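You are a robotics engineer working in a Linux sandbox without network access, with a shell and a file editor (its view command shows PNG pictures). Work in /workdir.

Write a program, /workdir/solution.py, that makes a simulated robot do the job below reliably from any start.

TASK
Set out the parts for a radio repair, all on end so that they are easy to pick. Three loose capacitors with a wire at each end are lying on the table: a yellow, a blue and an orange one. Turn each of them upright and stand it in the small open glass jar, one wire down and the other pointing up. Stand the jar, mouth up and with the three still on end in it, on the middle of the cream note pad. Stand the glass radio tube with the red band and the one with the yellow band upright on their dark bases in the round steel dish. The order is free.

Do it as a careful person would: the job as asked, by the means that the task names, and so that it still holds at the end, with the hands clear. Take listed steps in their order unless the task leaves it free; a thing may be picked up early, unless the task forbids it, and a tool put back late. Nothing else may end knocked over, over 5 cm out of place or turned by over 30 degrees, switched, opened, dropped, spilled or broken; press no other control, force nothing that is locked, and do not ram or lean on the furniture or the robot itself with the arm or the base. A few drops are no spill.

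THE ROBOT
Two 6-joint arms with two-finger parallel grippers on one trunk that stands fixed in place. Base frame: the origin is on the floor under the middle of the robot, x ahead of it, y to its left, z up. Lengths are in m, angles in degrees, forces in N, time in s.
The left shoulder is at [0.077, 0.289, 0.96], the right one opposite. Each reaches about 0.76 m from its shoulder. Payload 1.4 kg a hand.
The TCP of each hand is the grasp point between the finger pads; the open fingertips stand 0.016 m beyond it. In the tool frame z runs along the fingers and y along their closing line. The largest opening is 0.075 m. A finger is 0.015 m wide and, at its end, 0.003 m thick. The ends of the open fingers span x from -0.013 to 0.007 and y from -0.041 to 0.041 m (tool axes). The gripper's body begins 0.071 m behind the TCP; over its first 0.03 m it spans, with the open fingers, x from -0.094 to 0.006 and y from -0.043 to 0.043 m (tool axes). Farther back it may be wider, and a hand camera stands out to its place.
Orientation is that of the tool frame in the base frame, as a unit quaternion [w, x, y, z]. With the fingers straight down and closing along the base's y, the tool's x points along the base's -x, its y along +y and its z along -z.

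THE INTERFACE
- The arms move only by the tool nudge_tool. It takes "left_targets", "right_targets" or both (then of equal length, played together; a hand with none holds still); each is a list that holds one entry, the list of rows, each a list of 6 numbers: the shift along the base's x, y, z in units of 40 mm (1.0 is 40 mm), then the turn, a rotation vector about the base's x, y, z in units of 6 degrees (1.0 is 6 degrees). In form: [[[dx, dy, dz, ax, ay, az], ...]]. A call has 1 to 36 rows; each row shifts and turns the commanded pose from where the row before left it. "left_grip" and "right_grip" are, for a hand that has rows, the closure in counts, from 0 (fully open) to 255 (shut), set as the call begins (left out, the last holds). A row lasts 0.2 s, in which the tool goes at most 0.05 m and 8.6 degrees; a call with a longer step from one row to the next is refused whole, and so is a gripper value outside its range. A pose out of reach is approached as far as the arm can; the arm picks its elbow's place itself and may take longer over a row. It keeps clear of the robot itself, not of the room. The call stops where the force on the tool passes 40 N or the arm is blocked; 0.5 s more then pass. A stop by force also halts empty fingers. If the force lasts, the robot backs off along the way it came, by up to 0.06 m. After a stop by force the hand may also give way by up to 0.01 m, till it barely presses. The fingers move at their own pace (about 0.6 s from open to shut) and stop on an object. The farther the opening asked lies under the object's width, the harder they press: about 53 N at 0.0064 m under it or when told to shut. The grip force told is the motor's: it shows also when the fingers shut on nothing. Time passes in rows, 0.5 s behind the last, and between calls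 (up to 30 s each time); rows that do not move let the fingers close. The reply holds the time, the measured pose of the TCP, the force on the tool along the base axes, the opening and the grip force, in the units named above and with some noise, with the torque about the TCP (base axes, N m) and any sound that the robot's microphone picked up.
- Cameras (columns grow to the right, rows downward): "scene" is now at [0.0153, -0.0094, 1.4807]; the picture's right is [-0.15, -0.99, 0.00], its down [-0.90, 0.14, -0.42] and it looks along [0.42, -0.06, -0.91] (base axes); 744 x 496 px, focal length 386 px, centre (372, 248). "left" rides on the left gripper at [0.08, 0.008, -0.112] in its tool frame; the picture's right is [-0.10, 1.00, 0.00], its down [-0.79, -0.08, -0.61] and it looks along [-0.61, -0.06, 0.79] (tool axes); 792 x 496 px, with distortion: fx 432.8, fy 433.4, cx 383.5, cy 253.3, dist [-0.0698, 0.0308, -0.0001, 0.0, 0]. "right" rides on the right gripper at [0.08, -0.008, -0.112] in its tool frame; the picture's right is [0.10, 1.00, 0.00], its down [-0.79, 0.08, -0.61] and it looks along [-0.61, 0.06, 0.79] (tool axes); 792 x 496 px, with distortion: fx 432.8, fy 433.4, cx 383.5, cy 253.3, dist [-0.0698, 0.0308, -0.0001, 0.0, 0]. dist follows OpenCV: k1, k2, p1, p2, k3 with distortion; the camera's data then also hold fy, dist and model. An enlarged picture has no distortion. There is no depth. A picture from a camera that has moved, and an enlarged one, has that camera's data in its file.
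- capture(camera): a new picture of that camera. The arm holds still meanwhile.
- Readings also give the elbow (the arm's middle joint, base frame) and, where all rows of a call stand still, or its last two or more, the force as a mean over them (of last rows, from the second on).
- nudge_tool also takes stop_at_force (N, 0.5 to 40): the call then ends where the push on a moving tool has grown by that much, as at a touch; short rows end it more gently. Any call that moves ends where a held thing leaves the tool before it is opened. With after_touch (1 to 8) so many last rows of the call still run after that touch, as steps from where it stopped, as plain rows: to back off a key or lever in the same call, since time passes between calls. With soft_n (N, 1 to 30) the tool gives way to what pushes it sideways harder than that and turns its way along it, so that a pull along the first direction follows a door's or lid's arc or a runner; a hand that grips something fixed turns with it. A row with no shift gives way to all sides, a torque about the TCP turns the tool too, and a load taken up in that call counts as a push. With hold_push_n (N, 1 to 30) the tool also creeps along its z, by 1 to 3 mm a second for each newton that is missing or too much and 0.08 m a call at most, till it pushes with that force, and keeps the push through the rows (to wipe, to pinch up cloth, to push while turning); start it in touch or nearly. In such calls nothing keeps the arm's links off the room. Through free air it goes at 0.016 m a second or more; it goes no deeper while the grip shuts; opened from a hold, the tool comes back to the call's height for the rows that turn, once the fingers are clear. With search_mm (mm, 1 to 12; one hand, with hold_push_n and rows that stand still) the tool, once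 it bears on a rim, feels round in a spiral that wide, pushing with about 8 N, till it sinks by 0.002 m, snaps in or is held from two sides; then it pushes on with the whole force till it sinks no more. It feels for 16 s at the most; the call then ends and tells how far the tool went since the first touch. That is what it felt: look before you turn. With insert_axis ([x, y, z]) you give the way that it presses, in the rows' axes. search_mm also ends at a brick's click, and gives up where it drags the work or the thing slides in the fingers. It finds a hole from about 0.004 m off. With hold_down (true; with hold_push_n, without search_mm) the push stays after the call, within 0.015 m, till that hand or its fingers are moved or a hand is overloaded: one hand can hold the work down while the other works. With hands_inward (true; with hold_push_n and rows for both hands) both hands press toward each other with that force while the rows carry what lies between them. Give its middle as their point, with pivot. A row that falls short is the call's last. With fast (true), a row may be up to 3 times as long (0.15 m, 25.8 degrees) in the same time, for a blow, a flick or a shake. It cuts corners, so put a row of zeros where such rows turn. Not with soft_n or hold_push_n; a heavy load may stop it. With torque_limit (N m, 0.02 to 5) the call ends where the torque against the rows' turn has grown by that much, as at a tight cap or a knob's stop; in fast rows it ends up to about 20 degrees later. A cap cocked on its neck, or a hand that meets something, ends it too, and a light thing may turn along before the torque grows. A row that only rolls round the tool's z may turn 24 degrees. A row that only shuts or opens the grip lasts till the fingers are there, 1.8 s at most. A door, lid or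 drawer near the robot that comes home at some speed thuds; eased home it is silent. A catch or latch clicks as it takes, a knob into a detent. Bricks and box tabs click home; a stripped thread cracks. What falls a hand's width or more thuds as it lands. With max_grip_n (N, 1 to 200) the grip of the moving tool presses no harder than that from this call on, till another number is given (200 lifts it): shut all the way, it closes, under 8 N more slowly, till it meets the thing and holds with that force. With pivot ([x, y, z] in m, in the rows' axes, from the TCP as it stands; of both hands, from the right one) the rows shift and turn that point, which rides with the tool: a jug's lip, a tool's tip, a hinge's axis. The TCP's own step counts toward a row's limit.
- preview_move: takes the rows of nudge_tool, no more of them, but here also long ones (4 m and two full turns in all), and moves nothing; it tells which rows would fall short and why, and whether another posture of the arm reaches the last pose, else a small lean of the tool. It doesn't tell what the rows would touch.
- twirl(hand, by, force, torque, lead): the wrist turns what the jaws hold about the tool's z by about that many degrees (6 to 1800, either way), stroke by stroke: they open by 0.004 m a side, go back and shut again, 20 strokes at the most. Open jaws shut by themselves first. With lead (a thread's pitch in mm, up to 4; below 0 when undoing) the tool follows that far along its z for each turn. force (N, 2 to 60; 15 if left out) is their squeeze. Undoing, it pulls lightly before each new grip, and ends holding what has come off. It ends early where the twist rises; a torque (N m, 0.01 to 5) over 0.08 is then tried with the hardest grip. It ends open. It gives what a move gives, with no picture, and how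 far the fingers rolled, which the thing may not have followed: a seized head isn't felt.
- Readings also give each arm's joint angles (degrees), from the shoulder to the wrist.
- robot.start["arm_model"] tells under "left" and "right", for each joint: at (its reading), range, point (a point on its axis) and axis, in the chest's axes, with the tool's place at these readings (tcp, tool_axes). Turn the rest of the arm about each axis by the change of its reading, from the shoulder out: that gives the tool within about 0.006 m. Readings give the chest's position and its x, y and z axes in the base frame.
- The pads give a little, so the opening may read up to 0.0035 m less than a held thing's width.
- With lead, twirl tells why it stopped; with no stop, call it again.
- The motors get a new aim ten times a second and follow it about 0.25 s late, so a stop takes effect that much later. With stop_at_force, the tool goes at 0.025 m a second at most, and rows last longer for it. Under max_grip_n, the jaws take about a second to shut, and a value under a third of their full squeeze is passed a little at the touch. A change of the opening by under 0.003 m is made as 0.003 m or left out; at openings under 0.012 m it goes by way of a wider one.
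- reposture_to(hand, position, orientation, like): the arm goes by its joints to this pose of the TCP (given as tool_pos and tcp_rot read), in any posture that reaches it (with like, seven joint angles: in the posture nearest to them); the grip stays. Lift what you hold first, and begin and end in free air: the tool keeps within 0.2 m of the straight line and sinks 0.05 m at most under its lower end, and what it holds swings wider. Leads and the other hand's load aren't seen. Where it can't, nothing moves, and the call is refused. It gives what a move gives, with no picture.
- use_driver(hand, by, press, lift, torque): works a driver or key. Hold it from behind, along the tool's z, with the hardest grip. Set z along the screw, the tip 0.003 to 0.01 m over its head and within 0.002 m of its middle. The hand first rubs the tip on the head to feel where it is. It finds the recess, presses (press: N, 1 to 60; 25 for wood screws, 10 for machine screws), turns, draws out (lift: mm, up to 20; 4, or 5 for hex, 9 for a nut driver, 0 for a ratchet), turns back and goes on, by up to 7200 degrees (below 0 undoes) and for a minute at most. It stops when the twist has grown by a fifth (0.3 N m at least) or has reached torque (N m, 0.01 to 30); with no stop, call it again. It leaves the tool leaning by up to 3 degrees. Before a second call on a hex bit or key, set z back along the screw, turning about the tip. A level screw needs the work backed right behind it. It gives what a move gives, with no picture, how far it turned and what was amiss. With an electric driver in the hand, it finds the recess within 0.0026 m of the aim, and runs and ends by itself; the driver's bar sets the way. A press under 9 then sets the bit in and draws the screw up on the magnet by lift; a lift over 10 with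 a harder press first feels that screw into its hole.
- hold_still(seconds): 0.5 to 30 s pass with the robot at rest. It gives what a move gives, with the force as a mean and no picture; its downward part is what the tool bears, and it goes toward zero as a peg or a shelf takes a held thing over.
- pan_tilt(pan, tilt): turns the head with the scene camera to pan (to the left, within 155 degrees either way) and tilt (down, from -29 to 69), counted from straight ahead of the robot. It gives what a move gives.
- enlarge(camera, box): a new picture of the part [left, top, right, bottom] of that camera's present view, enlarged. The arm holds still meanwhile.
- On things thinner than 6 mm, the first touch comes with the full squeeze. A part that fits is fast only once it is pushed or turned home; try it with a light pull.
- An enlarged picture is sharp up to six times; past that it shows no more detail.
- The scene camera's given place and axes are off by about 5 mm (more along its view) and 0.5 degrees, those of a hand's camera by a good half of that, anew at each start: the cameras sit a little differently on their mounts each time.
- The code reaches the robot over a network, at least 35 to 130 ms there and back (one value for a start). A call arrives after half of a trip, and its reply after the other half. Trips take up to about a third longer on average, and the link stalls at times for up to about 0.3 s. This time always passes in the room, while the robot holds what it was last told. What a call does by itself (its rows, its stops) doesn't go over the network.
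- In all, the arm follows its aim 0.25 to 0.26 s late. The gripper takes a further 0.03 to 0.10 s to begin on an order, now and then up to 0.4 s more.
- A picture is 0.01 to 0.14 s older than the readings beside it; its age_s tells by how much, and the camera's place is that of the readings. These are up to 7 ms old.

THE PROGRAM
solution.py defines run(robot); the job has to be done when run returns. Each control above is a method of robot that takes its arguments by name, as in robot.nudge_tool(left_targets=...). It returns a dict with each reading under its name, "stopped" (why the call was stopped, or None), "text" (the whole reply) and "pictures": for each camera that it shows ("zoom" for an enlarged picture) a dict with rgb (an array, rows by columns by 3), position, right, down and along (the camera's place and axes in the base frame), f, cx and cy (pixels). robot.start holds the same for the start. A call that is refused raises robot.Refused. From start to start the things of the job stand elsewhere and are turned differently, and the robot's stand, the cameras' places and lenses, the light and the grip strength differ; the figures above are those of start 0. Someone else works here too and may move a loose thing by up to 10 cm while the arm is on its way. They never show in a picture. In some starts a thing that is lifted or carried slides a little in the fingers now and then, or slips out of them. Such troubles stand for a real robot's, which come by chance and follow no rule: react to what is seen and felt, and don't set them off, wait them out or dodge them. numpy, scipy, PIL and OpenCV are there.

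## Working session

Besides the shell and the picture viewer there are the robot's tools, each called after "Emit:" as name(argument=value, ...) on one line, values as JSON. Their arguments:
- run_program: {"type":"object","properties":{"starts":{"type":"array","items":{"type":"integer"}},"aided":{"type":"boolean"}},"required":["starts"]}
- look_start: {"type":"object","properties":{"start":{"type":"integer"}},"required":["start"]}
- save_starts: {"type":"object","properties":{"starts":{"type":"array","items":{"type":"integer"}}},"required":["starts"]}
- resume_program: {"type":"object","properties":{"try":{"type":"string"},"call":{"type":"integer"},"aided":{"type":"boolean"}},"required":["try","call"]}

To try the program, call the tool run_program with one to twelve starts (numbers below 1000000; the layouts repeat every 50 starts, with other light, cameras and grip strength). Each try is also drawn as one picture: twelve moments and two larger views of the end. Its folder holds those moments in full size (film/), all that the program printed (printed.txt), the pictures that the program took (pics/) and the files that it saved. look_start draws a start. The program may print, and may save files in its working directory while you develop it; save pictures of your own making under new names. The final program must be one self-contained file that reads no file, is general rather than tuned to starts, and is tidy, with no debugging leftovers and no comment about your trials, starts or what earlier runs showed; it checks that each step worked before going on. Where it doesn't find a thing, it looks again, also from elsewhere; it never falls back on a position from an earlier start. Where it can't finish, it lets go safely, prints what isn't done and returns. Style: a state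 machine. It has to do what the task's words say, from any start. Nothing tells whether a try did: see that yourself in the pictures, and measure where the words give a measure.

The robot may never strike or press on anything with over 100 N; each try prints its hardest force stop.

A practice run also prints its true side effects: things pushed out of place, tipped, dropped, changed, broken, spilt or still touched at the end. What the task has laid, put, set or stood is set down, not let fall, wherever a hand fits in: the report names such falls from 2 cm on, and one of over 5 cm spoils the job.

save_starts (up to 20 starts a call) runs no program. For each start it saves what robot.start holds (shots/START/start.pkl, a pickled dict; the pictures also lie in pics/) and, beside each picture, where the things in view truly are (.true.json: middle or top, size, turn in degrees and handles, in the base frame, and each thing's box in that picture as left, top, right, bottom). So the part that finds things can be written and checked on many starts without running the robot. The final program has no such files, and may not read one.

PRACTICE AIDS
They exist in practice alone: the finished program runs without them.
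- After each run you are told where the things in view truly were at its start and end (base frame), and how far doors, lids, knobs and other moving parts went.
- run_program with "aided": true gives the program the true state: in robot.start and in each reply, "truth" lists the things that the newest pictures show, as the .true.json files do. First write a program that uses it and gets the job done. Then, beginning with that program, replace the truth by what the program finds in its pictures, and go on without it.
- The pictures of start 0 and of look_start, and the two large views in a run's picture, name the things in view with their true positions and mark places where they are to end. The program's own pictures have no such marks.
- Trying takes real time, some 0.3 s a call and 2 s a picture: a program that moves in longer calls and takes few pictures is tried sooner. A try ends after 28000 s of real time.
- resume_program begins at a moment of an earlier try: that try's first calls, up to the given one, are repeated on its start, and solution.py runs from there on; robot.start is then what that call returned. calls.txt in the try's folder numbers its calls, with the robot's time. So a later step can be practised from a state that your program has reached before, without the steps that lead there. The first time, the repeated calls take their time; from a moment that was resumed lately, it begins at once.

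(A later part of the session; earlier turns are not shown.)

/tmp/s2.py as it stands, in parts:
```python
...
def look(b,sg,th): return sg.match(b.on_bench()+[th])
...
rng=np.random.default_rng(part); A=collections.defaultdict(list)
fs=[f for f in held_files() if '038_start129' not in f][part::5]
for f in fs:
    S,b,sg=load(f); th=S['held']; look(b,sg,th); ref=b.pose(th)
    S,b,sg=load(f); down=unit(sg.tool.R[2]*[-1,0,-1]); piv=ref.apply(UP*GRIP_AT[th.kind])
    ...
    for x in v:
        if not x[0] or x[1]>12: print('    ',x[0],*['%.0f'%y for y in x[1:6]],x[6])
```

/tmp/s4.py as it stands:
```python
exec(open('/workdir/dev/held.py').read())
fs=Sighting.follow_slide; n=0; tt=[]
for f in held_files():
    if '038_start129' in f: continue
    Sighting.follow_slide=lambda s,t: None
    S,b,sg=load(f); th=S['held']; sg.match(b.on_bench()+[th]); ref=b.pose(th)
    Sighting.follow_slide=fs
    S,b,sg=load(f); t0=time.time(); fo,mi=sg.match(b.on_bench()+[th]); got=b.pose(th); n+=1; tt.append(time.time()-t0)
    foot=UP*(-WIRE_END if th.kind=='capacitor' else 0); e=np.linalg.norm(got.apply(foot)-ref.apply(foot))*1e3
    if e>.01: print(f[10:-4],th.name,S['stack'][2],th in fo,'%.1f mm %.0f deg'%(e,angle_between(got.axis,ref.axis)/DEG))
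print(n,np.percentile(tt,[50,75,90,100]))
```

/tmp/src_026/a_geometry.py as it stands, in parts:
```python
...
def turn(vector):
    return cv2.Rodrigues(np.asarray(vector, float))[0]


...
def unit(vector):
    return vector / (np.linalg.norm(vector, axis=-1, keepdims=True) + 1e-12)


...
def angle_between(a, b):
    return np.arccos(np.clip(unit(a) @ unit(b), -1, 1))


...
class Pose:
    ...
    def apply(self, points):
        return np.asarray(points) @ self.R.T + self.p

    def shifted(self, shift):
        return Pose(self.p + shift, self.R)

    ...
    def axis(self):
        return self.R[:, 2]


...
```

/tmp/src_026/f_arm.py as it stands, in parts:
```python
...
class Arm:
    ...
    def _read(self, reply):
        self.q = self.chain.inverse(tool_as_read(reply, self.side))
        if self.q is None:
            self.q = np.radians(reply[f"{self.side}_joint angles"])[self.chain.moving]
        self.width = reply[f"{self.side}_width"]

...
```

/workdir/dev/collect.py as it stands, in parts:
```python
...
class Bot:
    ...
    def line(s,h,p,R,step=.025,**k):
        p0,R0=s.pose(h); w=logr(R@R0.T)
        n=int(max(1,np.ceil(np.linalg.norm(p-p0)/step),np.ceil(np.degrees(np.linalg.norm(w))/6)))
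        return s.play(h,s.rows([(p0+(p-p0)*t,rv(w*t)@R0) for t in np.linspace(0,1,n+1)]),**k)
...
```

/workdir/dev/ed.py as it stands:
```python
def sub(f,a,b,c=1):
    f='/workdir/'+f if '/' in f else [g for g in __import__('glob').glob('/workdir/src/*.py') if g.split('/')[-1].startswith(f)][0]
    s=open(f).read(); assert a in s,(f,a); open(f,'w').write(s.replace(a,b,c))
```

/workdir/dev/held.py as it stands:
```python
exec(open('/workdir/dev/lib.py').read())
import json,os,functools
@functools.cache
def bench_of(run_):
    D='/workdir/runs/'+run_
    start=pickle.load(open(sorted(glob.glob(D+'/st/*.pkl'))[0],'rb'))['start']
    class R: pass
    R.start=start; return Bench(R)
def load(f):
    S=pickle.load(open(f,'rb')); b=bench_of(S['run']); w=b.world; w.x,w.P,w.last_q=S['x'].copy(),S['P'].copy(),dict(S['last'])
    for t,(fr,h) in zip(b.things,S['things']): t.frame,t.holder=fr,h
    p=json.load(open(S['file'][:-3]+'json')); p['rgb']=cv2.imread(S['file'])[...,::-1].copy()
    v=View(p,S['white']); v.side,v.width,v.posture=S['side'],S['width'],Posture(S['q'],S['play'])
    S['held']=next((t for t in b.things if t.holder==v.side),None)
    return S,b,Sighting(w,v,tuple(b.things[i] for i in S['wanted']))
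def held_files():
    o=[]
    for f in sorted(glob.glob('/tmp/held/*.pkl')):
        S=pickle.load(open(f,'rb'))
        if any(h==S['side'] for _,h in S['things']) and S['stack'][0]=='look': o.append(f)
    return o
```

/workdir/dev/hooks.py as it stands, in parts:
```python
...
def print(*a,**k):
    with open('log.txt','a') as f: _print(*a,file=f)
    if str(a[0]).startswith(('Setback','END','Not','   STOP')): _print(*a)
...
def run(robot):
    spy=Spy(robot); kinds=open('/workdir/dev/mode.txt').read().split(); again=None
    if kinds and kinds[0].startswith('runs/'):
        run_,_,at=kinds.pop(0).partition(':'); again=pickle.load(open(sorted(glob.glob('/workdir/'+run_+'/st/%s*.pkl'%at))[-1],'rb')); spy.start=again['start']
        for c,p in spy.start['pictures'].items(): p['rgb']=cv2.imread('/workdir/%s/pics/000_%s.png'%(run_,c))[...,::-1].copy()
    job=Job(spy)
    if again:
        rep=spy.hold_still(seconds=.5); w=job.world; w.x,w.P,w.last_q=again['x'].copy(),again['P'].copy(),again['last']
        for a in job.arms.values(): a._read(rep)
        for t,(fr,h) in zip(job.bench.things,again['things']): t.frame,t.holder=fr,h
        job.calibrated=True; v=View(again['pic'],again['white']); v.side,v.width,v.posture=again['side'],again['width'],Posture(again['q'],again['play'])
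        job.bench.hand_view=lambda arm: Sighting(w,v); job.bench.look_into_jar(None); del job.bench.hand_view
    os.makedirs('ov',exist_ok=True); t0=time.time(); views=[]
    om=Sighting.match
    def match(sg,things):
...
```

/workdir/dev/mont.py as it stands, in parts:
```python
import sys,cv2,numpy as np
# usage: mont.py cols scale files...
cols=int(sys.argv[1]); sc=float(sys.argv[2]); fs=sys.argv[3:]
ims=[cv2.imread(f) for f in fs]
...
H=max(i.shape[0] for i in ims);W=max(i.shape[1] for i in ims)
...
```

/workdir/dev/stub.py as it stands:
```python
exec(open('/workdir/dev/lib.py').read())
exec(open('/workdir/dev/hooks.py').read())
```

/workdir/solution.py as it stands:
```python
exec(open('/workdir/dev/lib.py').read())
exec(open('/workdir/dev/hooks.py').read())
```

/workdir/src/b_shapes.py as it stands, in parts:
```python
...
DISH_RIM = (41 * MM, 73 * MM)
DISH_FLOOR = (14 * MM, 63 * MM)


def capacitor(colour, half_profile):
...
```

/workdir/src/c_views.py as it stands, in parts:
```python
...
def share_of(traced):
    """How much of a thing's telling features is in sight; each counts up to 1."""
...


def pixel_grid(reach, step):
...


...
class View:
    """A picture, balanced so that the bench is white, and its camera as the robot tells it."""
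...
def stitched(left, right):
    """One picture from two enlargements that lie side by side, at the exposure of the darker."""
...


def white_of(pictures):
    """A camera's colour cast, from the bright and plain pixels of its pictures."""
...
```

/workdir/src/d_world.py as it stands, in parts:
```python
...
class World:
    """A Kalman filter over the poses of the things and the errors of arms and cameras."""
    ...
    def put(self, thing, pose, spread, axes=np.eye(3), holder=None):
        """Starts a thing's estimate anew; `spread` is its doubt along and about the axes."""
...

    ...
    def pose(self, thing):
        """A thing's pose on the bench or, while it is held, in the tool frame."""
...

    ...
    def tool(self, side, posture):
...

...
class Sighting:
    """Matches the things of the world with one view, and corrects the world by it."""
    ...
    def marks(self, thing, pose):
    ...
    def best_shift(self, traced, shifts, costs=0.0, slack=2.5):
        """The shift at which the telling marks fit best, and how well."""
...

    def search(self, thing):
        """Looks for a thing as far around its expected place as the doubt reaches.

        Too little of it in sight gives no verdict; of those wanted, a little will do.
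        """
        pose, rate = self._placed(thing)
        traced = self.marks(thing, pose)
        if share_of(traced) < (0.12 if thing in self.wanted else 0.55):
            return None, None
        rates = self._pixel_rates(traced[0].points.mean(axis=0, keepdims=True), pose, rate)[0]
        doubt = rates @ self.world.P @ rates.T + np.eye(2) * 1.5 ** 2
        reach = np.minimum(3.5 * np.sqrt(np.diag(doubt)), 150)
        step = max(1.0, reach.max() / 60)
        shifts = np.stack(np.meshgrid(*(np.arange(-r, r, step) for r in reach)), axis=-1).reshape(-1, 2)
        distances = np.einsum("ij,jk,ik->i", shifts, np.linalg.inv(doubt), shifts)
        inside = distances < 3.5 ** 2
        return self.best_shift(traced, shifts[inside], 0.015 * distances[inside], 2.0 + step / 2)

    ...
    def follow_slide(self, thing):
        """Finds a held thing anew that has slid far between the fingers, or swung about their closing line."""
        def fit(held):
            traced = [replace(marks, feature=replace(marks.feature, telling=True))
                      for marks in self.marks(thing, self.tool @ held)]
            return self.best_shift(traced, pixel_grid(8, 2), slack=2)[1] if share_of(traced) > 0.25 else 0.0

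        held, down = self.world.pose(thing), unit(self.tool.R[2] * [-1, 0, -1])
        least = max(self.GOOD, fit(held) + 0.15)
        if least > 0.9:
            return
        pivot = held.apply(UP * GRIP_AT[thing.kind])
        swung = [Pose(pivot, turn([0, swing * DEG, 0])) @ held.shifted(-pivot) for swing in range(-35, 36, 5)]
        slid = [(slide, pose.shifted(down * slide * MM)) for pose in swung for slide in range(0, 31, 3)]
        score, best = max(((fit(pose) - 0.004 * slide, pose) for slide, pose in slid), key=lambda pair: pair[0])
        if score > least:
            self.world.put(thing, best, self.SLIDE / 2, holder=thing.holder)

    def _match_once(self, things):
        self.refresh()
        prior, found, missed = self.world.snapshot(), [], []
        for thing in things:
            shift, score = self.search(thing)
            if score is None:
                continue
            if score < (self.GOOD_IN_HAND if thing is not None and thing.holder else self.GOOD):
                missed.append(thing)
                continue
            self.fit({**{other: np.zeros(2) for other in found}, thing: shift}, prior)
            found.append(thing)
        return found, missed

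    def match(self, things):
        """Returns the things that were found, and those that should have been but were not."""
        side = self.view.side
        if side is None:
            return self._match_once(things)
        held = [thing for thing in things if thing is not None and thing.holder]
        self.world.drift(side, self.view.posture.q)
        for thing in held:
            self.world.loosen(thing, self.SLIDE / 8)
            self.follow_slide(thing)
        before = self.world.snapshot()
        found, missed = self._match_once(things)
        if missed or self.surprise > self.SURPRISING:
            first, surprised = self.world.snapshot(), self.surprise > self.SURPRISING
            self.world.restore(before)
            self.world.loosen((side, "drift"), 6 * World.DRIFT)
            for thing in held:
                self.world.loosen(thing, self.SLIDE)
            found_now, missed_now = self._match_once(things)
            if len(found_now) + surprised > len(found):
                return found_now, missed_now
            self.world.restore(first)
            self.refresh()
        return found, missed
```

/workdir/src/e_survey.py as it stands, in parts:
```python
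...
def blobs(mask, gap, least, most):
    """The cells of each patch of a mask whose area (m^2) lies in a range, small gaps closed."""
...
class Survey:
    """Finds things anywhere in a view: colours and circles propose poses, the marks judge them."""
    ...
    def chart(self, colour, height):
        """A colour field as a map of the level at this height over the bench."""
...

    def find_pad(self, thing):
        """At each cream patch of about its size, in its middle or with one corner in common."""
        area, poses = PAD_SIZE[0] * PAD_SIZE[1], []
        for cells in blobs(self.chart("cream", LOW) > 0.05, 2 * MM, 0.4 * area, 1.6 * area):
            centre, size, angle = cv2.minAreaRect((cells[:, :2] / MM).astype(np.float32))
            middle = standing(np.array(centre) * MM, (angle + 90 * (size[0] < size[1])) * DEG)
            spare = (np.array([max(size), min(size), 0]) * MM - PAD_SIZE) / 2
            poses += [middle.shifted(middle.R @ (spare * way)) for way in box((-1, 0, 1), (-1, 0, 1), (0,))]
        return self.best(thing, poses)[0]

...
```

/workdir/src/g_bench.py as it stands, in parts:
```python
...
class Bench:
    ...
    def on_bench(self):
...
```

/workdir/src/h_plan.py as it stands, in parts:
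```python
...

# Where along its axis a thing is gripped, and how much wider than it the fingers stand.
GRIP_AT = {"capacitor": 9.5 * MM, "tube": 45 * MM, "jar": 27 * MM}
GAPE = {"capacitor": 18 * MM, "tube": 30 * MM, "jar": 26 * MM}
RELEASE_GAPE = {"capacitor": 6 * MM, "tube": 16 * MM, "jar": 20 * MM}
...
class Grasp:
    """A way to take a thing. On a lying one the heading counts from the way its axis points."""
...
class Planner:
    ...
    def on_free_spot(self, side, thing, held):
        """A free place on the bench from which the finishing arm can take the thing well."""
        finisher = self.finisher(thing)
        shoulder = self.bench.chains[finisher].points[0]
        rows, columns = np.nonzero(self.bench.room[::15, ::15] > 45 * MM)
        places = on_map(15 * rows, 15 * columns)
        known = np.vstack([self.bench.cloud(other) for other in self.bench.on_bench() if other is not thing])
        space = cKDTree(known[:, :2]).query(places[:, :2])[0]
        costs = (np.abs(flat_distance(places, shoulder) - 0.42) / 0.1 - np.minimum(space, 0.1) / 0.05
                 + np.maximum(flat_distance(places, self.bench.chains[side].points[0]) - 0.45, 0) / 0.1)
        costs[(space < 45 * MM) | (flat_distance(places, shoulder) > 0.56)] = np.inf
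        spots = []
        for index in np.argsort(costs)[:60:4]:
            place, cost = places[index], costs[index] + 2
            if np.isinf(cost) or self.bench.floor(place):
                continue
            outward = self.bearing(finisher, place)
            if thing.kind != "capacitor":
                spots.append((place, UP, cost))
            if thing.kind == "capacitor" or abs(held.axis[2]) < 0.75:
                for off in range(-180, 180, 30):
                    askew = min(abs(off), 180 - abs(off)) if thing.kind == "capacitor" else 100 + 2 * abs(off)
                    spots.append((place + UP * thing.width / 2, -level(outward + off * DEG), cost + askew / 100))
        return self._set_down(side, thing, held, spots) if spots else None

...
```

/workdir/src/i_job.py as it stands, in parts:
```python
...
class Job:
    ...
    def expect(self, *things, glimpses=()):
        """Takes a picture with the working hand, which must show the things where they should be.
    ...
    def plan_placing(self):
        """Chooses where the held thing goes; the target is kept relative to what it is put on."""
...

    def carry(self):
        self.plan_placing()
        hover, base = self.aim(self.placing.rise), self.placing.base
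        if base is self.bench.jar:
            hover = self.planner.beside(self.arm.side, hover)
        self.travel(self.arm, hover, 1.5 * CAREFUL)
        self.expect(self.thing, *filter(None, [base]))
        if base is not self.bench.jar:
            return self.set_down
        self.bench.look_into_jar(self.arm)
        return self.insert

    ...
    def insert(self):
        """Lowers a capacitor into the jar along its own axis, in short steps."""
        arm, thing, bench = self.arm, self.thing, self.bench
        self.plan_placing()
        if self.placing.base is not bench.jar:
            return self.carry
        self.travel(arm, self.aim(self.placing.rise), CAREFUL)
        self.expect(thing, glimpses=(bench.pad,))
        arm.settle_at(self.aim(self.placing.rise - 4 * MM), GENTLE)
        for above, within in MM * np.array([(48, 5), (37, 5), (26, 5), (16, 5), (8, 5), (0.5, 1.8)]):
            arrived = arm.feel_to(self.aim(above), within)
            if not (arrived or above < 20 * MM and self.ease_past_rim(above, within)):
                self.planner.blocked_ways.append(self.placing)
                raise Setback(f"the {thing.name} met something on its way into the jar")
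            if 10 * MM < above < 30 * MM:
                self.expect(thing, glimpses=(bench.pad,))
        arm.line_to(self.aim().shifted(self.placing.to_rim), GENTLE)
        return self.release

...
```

View /workdir/v.png

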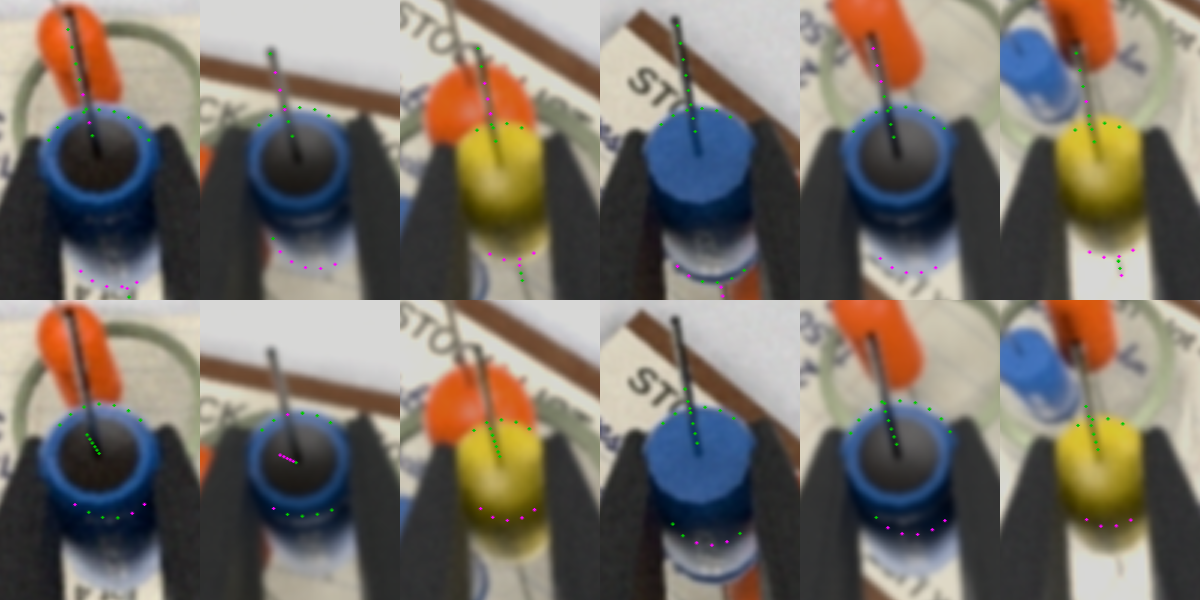

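```bash
cd /workdir && python3 - <<'E'
exec(open('/workdir/dev/ed.py').read())
s=open('src/d_world.py').read()
a=s.index('        def fit(held):'); b=s.index('    def _match_once')
s=s[:a]+'''        held, down = self.world.pose(thing), unit(self.tool.R[2] * [-1, 0, -1])
        pivot = held.apply(UP * GRIP_AT[thing.kind])

        def moved(slide, swing):
            return Pose(pivot + down * slide * MM, turn([0, swing * DEG, 0])) @ held.shifted(-pivot)

        def score(move):
            traced = self.marks(thing, self.tool @ moved(*move))
            fit = self.best_shift(traced, pixel_grid(8, 2), slack=2)[1] if share_of(traced) > 0.25 else 0.0
            return fit - 0.003 * np.abs(move).sum()

        unmoved = score((0, 0))
        if unmoved < 0.6:
            best = max(itertools.product(range(0, 31, 3), range(-30, 31, 5)), key=score)
            if score(best) > max(self.GOOD, unmoved + 0.2):
                self.world.put(thing, moved(*best), self.SLIDE / 2, holder=thing.holder)

'''+s[b:]
open('src/d_world.py','w').write(s)
sub('h','''# Where along its axis a thing is gripped, and how much wider than it the fingers stand.
GRIP_AT = {"capacitor": 9.5 * MM, "tube": 45 * MM, "jar": 27 * MM}
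''','''# How much wider than a thing the fingers stand.
''')
sub('b','''DISH_FLOOR = (14 * MM, 63 * MM)
''','''DISH_FLOOR = (14 * MM, 63 * MM)
GRIP_AT = {"capacitor": 9.5 * MM, "tube": 45 * MM, "jar": 27 * MM}  # along the thing's axis
''')
E
sed -i "s/if not x\[0\] or x\[1\]>12/if not x[0] or x[1]>8 and k!='capacitor'/" /tmp/s2.py
export OMP_NUM_THREADS=1; (python3 /tmp/s2.py 0; python3 /tmp/s2.py 1; python3 /tmp/s2.py 2) > /tmp/o0 & python3 /tmp/s4.py > /tmp/o1; wait; cat /tmp/o0 /tmp/o1
```

```text
46 True [0.2 1.6 1.3] tilt 6/2 0.4s
52 True [-1.8 -0.1  3.3] tilt 1/1 0.3s
58 True [-1.5 -0.5  3.4] tilt 1/1 0.3s
64 True [-0.9 -0.8  2.7] tilt 1/1 0.3s
70 True [-2.9 -3.2  5.4] tilt 2/1 0.3s
74 True [-8.5  2.3 12.9] tilt 9/8 0.3s
127 False [-3.6 -5.7  4.3] tilt 88/90 0.7s
134 False [-0.3 -3.3  2.1] tilt 1/12 0.4s
tube 16 found 16 foot err pct [ 1.1  2.   2.2 16.2] ang [ 1.7  3.2  4.6 19.5] before [16.1 24.2]
     True 16 20 16 0 20 038_start176_051
capacitor 44 found 44 foot err pct [11.8 19.1 21.7 23.5] ang [10.6 17.9 21.5 23.5] before [12.1 22.3]
jar 8 found 8 foot err pct [0.6 1.4 1.8 2. ] ang [0.2 1.  1.3 1.5] before [ 6.8 21. ]
tube 15 found 15 foot err pct [ 1.   1.5  5.2 13.2] ang [ 1.5  3.5  7.5 17.1] before [14.4 20.5]
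     True 13 17 13 2 -17 036_start126_074
jar 9 found 9 foot err pct [0.7 1.1 1.8 1.9] ang [0.4 0.7 1.9 4.8] before [13.3 16.3]
capacitor 44 found 44 foot err pct [ 5.  11.9 15.2 21.7] ang [ 2.9 10.6 14.2 19.9] before [ 7.3 16.1]
tube 15 found 15 foot err pct [ 1.2  2.2 10.2 15.9] ang [ 0.8  4.1 12.2 18.8] before [16.2 21.4]
     True 12 14 12 0 16 036_start102_052
     True 16 19 16 0 20 038_start106_051
jar 9 found 9 foot err pct [1.2 2.3 3.  3.6] ang [0.7 1.1 4.4 5.3] before [11.5 21. ]
capacitor 44 found 44 foot err pct [ 6.8 15.3 21.3 23.9] ang [ 4.6 14.4 21.6 24.2] before [ 9.5 22.8]
036_start102_171 blue capacitor insert True 20.1 mm 19 deg
036_start115_211 yellow capacitor insert True 23.8 mm 25 deg
036_start115_216 yellow capacitor insert True 22.2 mm 23 deg
036_start115_218 yellow capacitor insert True 22.3 mm 23 deg
036_start118_170 blue capacitor insert True 23.6 mm 24 deg
036_start118_175 blue capacitor insert True 23.6 mm 24 deg
036_start118_177 blue capacitor insert True 23.6 mm 24 deg
038_start178_168 blue capacitor insert True 20.3 mm 20 deg
038_start178_173 blue capacitor insert True 16.1 mm 15 deg
038_start178_175 blue capacitor insert True 20.2 mm 20 deg
338 [0.1 0.1 0.2 0.4]
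```

```bash
cd /workdir && python3 - <<'E'
exec(open('/workdir/dev/ed.py').read())
sub('d','''        """Finds a held thing anew that has slid far between the fingers, or swung about their closing line."""
''','''        """Finds a held tube or jar anew that has slid far down, or swung about the fingers' closing line."""
''')
sub('d','''        if unmoved < 0.6:
''','''        if unmoved < 0.75:
''')
sub('d','''            self.follow_slide(thing)
''','''            if thing.kind != "capacitor":
                self.follow_slide(thing)
''')
E
python3 - <<'E'
s=open('/tmp/s4.py').read()
s=s.replace("if '038_start129' in f: continue","if '038_start129' in f or load(f)[0]['held'].kind=='capacitor': continue")
s=s.replace("angle_between(got.axis,ref.axis)/DEG))","angle_between(got.axis,ref.axis)/DEG),'tilt before %.0f now %.0f true'%(np.arccos((sg.tool@ref).axis[2])/DEG,np.arccos((sg.tool@got).axis[2])/DEG),[t['tilt'] for t in S['truth'] if t['name']==TN[th.name]])")
open('/tmp/s4.py','w').write(s)
s=open('/tmp/s2.py').read()
s=s.replace("[part::5]","[part::2]").replace("look(b,sg,th); ref=b.pose(th)","\n    if th.kind=='capacitor': continue\n    look(b,sg,th); ref=b.pose(th)")
open('/tmp/s2.py','w').write(s)
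E
export OMP_NUM_THREADS=1; (python3 /tmp/s2.py 0; python3 /tmp/s2.py 1) > /tmp/o0 & python3 /tmp/s4.py > /tmp/o1; wait; cat /tmp/o0 /tmp/o1
```

```text
46 True [0.2 1.6 1.3] tilt 6/2 0.4s
52 True [-1.8 -0.1  3.3] tilt 1/1 0.3s
58 True [-1.5 -0.5  3.4] tilt 1/1 0.3s
64 True [-0.9 -0.8  2.7] tilt 1/1 0.3s
70 True [-2.9 -3.2  5.4] tilt 2/1 0.3s
74 True [-8.5  2.3 12.9] tilt 9/8 0.3s
127 False [-3.6 -5.7  4.3] tilt 88/90 0.7s
134 False [-0.3 -3.3  2.1] tilt 1/12 0.4s
tube 39 found 39 foot err pct [ 1.   1.9  3.  14.8] ang [ 1.5  2.4  4.9 18.5] before [16.1 24.2]
     True 15 19 15 0 -19 036_start111_076
jar 21 found 21 foot err pct [0.6 1.1 3.1 4.3] ang [0.5 0.8 1.2 1.3] before [11.4 24.9]
tube 39 found 39 foot err pct [ 1.4  3.1  6.7 13.2] ang [ 2.   4.8  7.3 17.1] before [10.3 21.1]
     True 13 15 13 0 17 036_start126_050
     True 13 17 13 2 -17 036_start126_074
     True 10 12 10 0 13 038_start106_076
     True 13 16 13 3 -16 038_start63_074
jar 18 found 18 foot err pct [1.  1.6 2.8 7.6] ang [ 0.7  1.   2.6 15.3] before [13.5 22.1]
036_start102_095 jar grip True 1.8 mm 5 deg tilt before 3 now 7 true [2]
036_start102_097 jar carry True 2.5 mm 6 deg tilt before 1 now 5 true [1]
036_start102_101 jar set_down True 2.2 mm 5 deg tilt before 0 now 5 true [1]
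036_start118_096 jar grip True 1.9 mm 1 deg tilt before 5 now 5 true [2]
036_start129_095 jar grip True 3.0 mm 0 deg tilt before 5 now 5 true [1]
117 [0.1 0.2 0.4 0.5]
```

```bash
cd /workdir && python3 - <<'E'
exec(open('/workdir/dev/ed.py').read())
sub('d','''        if unmoved < 0.75:
''','''        if unmoved < self.GOOD:
''')
import cv2,glob,numpy as np
print([(f[-12:-9],int(np.percentile(cv2.imread(f)[-60:,300:500],50)),round(float((cv2.imread(f).min(axis=2)>=250).mean()),2)) for f in sorted(glob.glob('/workdir/runs/037_start176/pics/*_left.png'))])
E
cat > /tmp/s7.py <<'E'
exec(open('/workdir/dev/held.py').read())
o=[]
for f in held_files():
    S,b,sg=load(f); th=S['held']
    if S['stack'][2]!='insert': continue
    sg.match(b.on_bench()+[th]); jar=b.jar; tr=sg.marks(jar,b.pose(jar)); sh=share_of(tr)
    if sh:
        s,sc=sg.best_shift(tr,pixel_grid(6,1),0.003*(pixel_grid(6,1)**2).sum(1)); o.append((round(float(sh),2),round(float(sc),2),s.tolist(),f[10:-4]))
    else: o.append((0,9,0,''))
print(len(o),[x[:2] for x in sorted(o) if x[0]<.13]); print([x for x in o if x[1]<.8])
print('shift pct',np.percentile([np.hypot(*x[2]) for x in o if x[0]],[50,90,100]))
E
python3 /tmp/s7.py
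```

```text
[('000', 50, 0.49), ('009', 38, 0.42), ('011', 21, 0.41), ('014', 45, 0.41), ('017', 45, 0.38), ('019', 40, 0.3), ('022', 52, 0.44), ('110', 29, 0.32), ('112', 29, 0.07), ('114', 30, 0.14), ('116', 40, 0.33), ('122', 36, 0.34), ('125', 36, 0.41), ('128', 35, 0.37), ('134', 32, 0.38), ('141', 20, 0.2), ('143', 23, 0.27), ('145', 18, 0.22), ('153', 21, 0.28), ('157', 44, 0.46), ('158', 40, 0.43), ('160', 46, 0.56), ('169', 46, 0.47), ('170', 41, 0.45), ('173', 40, 0.5), ('178', 45, 0.59), ('180', 47, 0.61), ('191', 46, 0.47), ('192', 46, 0.47), ('194', 43, 0.55), ('199', 46, 0.59), ('210', 44, 0.46), ('211', 46, 0.47), ('213', 40, 0.5), ('220', 43, 0.56), ('222', 39, 0.5), ('230', 44, 0.48), ('237', 22, 0.36), ('239', 30, 0.4), ('241', 31, 0.34), ('248', 30, 0.33), ('252', 42, 0.43), ('253', 41, 0.42), ('255', 45, 0.52), ('264', 45, 0.45), ('265', 46, 0.45), ('267', 45, 0.52), ('273', 44, 0.58), ('275', 40, 0.53), ('283', 47, 0.44), ('289', 41, 0.6), ('291', 35, 0.36), ('293', 32, 0.24), ('300', 32, 0.36), ('302', 61, 0.44), ('303', 58, 0.42), ('305', 63, 0.54), ('312', 61, 0.57), ('314', 60, 0.58), ('321', 64, 0.43)]
141 [(0, 9), (0.06, 1.2), (0.06, 1.2), (0.06, 1.2), (0.06, 1.2), (0.06, 1.2), (0.06, 1.2), (0.06, 1.2), (0.06, 1.2), (0.07, 1.2), (0.08, 0.98), (0.08, 1.15), (0.08, 1.19), (0.08, 1.2), (0.08, 1.2), (0.08, 1.2), (0.08, 1.2), (0.08, 1.2), (0.08, 1.2), (0.08, 1.2), (0.08, 1.2), (0.08, 1.2), (0.08, 1.2), (0.09, 1.2), (0.09, 1.2), (0.09, 1.2), (0.09, 1.2), (0.09, 1.2), (0.1, 1.2), (0.1, 1.2), (0.1, 1.2), (0.1, 1.2), (0.1, 1.2), (0.1, 1.2), (0.1, 1.2), (0.1, 1.2), (0.1, 1.2), (0.1, 1.2), (0.1, 1.2), (0.1, 1.2), (0.1, 1.2), (0.1, 1.2), (0.1, 1.2), (0.1, 1.2), (0.1, 1.2), (0.1, 1.2), (0.1, 1.2), (0.11, 1.2), (0.12, 1.0), (0.12, 1.13), (0.12, 1.14), (0.12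, 1.2), (0.12, 1.2), (0.12, 1.2), (0.12, 1.2), (0.12, 1.2), (0.12, 1.2), (0.12, 1.2), (0.12, 1.2)]
[]
shift pct [1.  2.8 5. ]
```

```bash
cd /workdir && python3 - <<'E'
exec(open('/workdir/dev/ed.py').read())
s=open('src/i_job.py').read(); assert s.count('glimpses=(bench.pad,)')==2
open('src/i_job.py','w').write(s.replace('glimpses=(bench.pad,)','glimpses=(bench.jar,)'))
sub('d','(0.12 if thing in self.wanted','(0.05 if thing in self.wanted')
sub('i','''    def carry(self):
        self.plan_placing()
''','''    def carry(self):
        """Brings the thing over its place, and looks whether that is still where it was.

        The pale note pad can be burnt out in a hand's picture, so a new look of the head will do for it.
        """
        self.plan_placing()
''')
sub('i','''        self.expect(self.thing, *filter(None, [base]))
''','''        trusted = base is None or base is self.bench.pad and self.failed_placings > 0
        self.expect(self.thing, *([] if trusted else [base]))
''')
E
cat > dev/headpad.py <<'E'
exec(open('/workdir/dev/held.py').read())
def pic(f):
    p=json.load(open(f[:-3]+'json')); p['rgb']=cv2.imread(f)[...,::-1].copy(); return p
def head(d,k):
    b=bench_of('038_start113'); b.world=World(b.chains,b.mounts,b.things)
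    for t in b.things: t.frame=t.holder=None
    fs=sorted(glob.glob(d+'/pics/*_zoom.png')); tiles=[pic(f) for f in fs[2*k:2*k+2]]
    return b,Sighting(b.world,View(stitched(*tiles),white_of([pic(f) for f in fs[:2]])))
E
cat > /tmp/s8.py <<'E'
exec(open('/workdir/dev/headpad.py').read())
ims=[]
for d in('runs/038_start113','runs/021_start61','runs/016_start11'):
    b,sg=head(d,0); sv=Survey(sg); c=sv.chart('cream',LOW); area=PAD_SIZE[0]*PAD_SIZE[1]
    print(d,[[round(len(x)*CELL**2/area,2) for x in blobs(c>t,2*MM,.1*area,3*area)] for t in(.05,.035,.025,.015)], sv.find_pad(b.pad))
    ims.append(np.clip(c[130:450,750:1150]*2500,0,255).astype(np.uint8))
cv2.imwrite('v.png',np.hstack(ims))
E
python3 /tmp/s8.py | cut -c1-250
```

```text
runs/038_start113 [[np.float64(0.28), np.float64(0.51), np.float64(0.1), np.float64(0.16), np.float64(0.9), np.float64(0.11), np.float64(0.19), np.float64(0.29), np.float64(0.59)], [np.float64(0.29), np.float64(0.55), np.float64(0.12), np.float64(0.6
runs/021_start61 [[np.float64(0.12), np.float64(0.41), np.float64(1.46), np.float64(0.11), np.float64(0.44), np.float64(0.16), np.float64(0.11), np.float64(0.86), np.float64(0.19), np.float64(0.61), np.float64(0.22)], [np.float64(0.13), np.float64(0.
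runs/016_start11 [[np.float64(0.2), np.float64(0.48), np.float64(0.76), np.float64(0.14), np.float64(0.88), np.float64(0.19), np.float64(0.65), np.float64(0.28)], [np.float64(0.21), np.float64(0.51), np.float64(0.88), np.float64(0.76), np.float64(0.9
       [ 0.3,  1. ,  0. ],
       [ 0. ,  0. ,  1. ]]))
```

View /workdir/v.png

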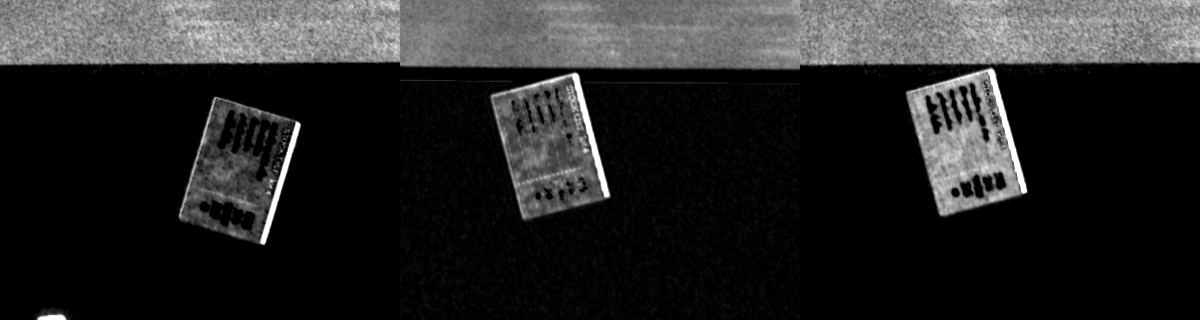

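```bash
cd /workdir && python3 - <<'E'
exec(open('/workdir/dev/ed.py').read())
sub('e','''        """At each cream patch of about its size, in its middle or with one corner in common."""
        area, poses = PAD_SIZE[0] * PAD_SIZE[1], []
        for cells in blobs(self.chart("cream", LOW) > 0.05, 2 * MM, 0.4 * area, 1.6 * area):
''','''        return self._find_cream(thing, 0.05) or self._find_cream(thing, 0.02)

    def _find_cream(self, thing, least):
        """At each cream patch of about its size, in its middle or with one corner in common."""
        area, poses = PAD_SIZE[0] * PAD_SIZE[1], []
        for cells in blobs(self.chart("cream", LOW) > least, 2 * MM, 0.4 * area, 1.6 * area):
''')
sub('e','''    def find_pad(self, thing):
''','''    def find_pad(self, thing):
        """By its full colour or, in an overexposed picture, by what is left of it."""
''')
E
cat > /tmp/s9.py <<'E'
exec(open('/workdir/dev/headpad.py').read())
seen={}
for d in sorted(glob.glob('runs/0[123]*_start*')):
    if len(glob.glob(d+'/pics/*_zoom.png'))>=8 and int(d[5:8])>=16 and int(d[5:8]) not in(32,33,34): seen[d.split('start')[1]]=d
n=0; lo=[]
for s,d in seen.items():
    b,sg=head(d,0); sv=Survey(sg); hi=sv._find_cream(b.pad,.05); low=sv._find_cream(b.pad,.02); n+=1
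    p=hi or low
    if p is not None: lo.append((round(float(sg.best_shift(sg.marks(b.pad,p),pixel_grid(2,1))[1]),2),s))
    if hi is None or low is not None and np.linalg.norm(hi.p-low.p)>.004: print(s,hi and hi.p*1e3,low and low.p*1e3)
print(n,sorted(lo)[:6])
E
python3 /tmp/s9.py
```

```text
24 None None
61 None [457.5 240.1 760. ]
113 None [481.6 330.1 760. ]
82 [(1.07, '113'), (1.08, '61'), (1.18, '106'), (1.18, '11'), (1.18, '176'), (1.18, '21')]
```

```bash
cd /workdir && ls -d runs/*_start24; d=$(ls -d runs/*_start24 | tail -1); grep "survey changed" $d/log.txt | head -3 | cut -c1-200; python3 dev/mont.py 2 0.7 $(ls $d/pics/*_zoom.png | head -4)
```

```text
runs/018_start24
runs/022_start24
runs/023_start24
runs/024_start24
runs/025_start24
   4 survey changed [] lost []  heights cB 52.7/46.0 cO 46.4/45.0 cY 57.4/56.0
   17 survey changed [] lost []  heights cB 54.5/46.0 cO 47.1/45.0 cY 55.4/55.0
   30 survey changed [] lost []  heights cB 46.5/46.0 cO 48.7/46.0 cY 54.2/50.0
```

View /workdir/v.png

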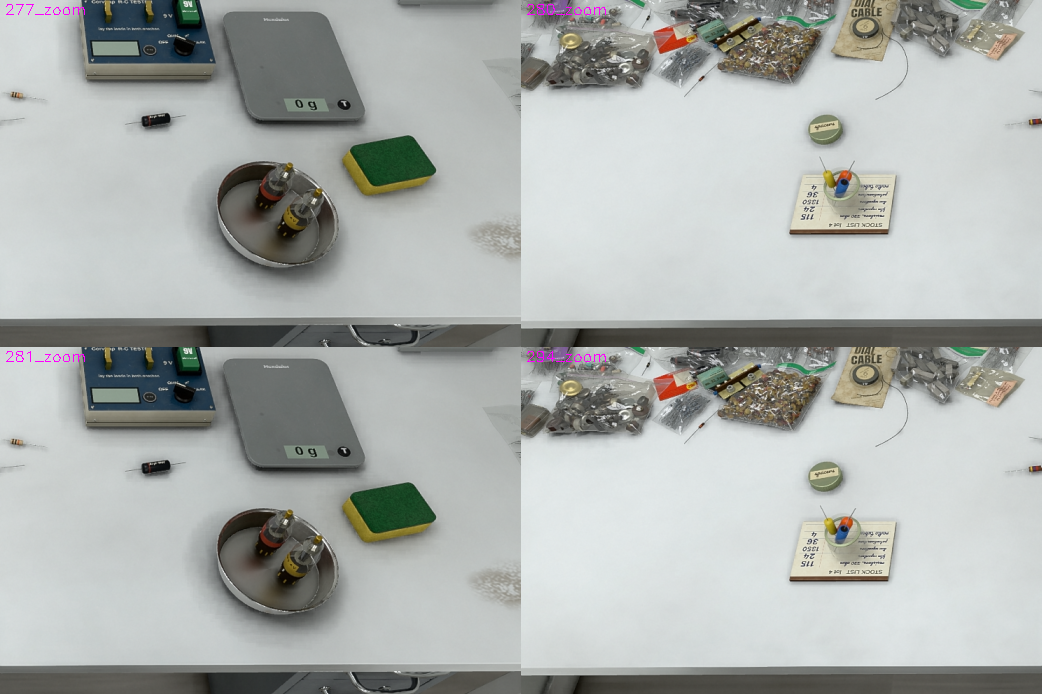

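```bash
cd /workdir && python3 - <<'E'
s=open('dev/hooks.py').read()
s=s.replace("""    job=Job(spy)
    if again:""","""    held=None
    if kinds and kinds[0].startswith('held:'):
        held=pickle.load(open(kinds.pop(0)[5:],'rb')); D='/workdir/runs/'+held['run']
        spy.start=pickle.load(open(sorted(glob.glob(D+'/st/*.pkl'))[0],'rb'))['start']
        for c,p in spy.start['pictures'].items(): p['rgb']=cv2.imread(D+'/pics/000_%s.png'%c)[...,::-1].copy()
    job=Job(spy)
    if held:
        rep=spy.hold_still(seconds=.5); w=job.world; w.x,w.P,w.last_q=held['x'].copy(),held['P'].copy(),held['last']
        for a in job.arms.values(): a._read(rep)
        for t,(fr,h) in zip(job.bench.things,held['things']): t.frame,t.holder=fr,h
        job.calibrated=job.direct=True; job.arm=job.arms[held['side']]; job.thing=next(t for t in job.bench.things if t.holder)
        job.grasp=Grasp(held['side'],job.thing,0.,30*DEG); job.held_width=job.arm.width
        job.prepare=lambda: job.expect(job.thing) or job.carry
        job.choose=lambda: None
    if again:""")
open('dev/hooks.py','w').write(s)
E
cp /tmp/held/038_start129_046.pkl dev/slide46.pkl; echo "held:/workdir/dev/slide46.pkl" > dev/mode.txt; cp dev/stub.py solution.py; sed -n 43,47p runs/038_start129/calls.txt | cut -c1-100
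```

```text
43 98.6 s capture
44 103.5 s nudge_tool
45 105.8 s nudge_tool
46 105.9 s capture
47 108.4 s nudge_tool
```

Emit:
resume_program(try="038_start129", call=45, aided=true)

```text
start 129: the program ran to its end; ended at 128 s after 16 calls; force stops 0; side effects: none; picture: runs/039_start129/film.png
truly, at the start (base frame, m): electrolytic capacitor middle [0.375, -0.074, 0.766], turned 162.0 degrees; nut jar top [0.473, -0.124, 0.764], turned 166.0 degrees; dipped film capacitor middle [0.395, -0.221, 0.767], turned -169.0 degrees; polyester capacitor middle [0.537, -0.04, 0.765], turned 95.0 degrees; small glass jar middle [0.473, -0.124, 0.786], turned 166.0 degrees; stock list pad middle [0.5, 0.224, 0.762], turned 155.0 degrees; six-volt radio tube middle [0.53, -0.21, 0.802], turned 148.0 degrees; dish top [0.466, -0.434, 0.774], turned 96.0 degrees; four-volt radio tube middle [0.477, -0.302, 0.807], turned 165.0 degrees; steel parts dish middle [0.466, -0.434, 0.781], turned 96.0 degrees; old paper capacitor middle [0.635, -0.285, 0.768], turned -80.0 degrees; large carbon resistor middle [0.635, -0.05, 0.764], turned -82.0 degrees
truly, at the end (base frame, m): electrolytic capacitor middle [0.375, -0.074, 0.766], turned 162.0 degrees; nut jar top [0.473, -0.124, 0.764], turned 166.0 degrees; dipped film capacitor middle [0.395, -0.221, 0.767], turned -169.0 degrees; polyester capacitor middle [0.537, -0.04, 0.765], turned 95.0 degrees; small glass jar middle [0.473, -0.124, 0.786], turned 166.0 degrees; stock list pad middle [0.5, 0.224, 0.762], turned 155.0 degrees; six-volt radio tube middle [0.487, -0.439, 0.816], turned 127.0 degrees; dish top [0.466, -0.434, 0.774], turned 96.0 degrees; four-volt radio tube middle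 [0.477, -0.302, 0.807], turned 165.0 degrees; steel parts dish middle [0.466, -0.434, 0.781], turned 96.0 degrees; sponge middle [0.55, -0.59, 0.776]
truly, parts that move: tester test key slides from 0 (shut) to 2 (open) mm: -0 at the start, -0 to -0 on the way, -0 at the end; tester range dial turns from 0 (shut) to 120 (open) degrees: 0 at the start, 0 to 0 on the way, 0 at the end; parts scale tare button slides from 0 (shut) to 2 (open) mm: -0 at the start, -0 to -0 on the way, -0 at the end
END jar-pad [ -27 -348   24] caps [-78 -97   7]/0 [-98  50   6]/0 [64 84  5]/0 tubes [21 -5 35]/0 [ 11 132  26]/0
END calls 16 t 128.2 real 23 {'hold_still': 1, 'capture': 4, 'nudge_tool': 16, 'enlarge': 1}
```

```bash
cd /workdir && cut -c1-140 runs/039_start129/log.txt | head -20; : > dev/mode.txt; cp -r src keep/src_040
```

```text
1 t=107 prepare
   2 look r found cY,jar,tR tR(0.1 1.7 1.7 tilt 7/2)
2 t=107 carry w 29.8
     plan dish h-15 az0 rise45 s1.7
   4 look r found dish,tR tR(-0.7 -1.3 5.0 tilt 2/7) dish(-0.7 1.2 0.0)
4 t=112 set_down
   8 look r found tR tR(-1.5 -2.5 3.2 tilt 0/9) dish(-0.7 1.2 0.0)
     touch 10 [ 4.3 -1.4  4. ]
10 t=121 release
   13 look r found tR tR(8.1 -3.9 -0.0) dish(1.1 1.1 0.0)
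   16 survey changed [] lost []  heights
END jar-pad [ -27 -348   24] caps [-78 -97   7]/0 [-98  50   6]/0 [64 84  5]/0 tubes [21 -5 35]/0 [ 11 132  26]/0
END calls 16 t 128.2 real 23 {'hold_still': 1, 'capture': 4, 'nudge_tool': 16, 'enlarge': 1}
```

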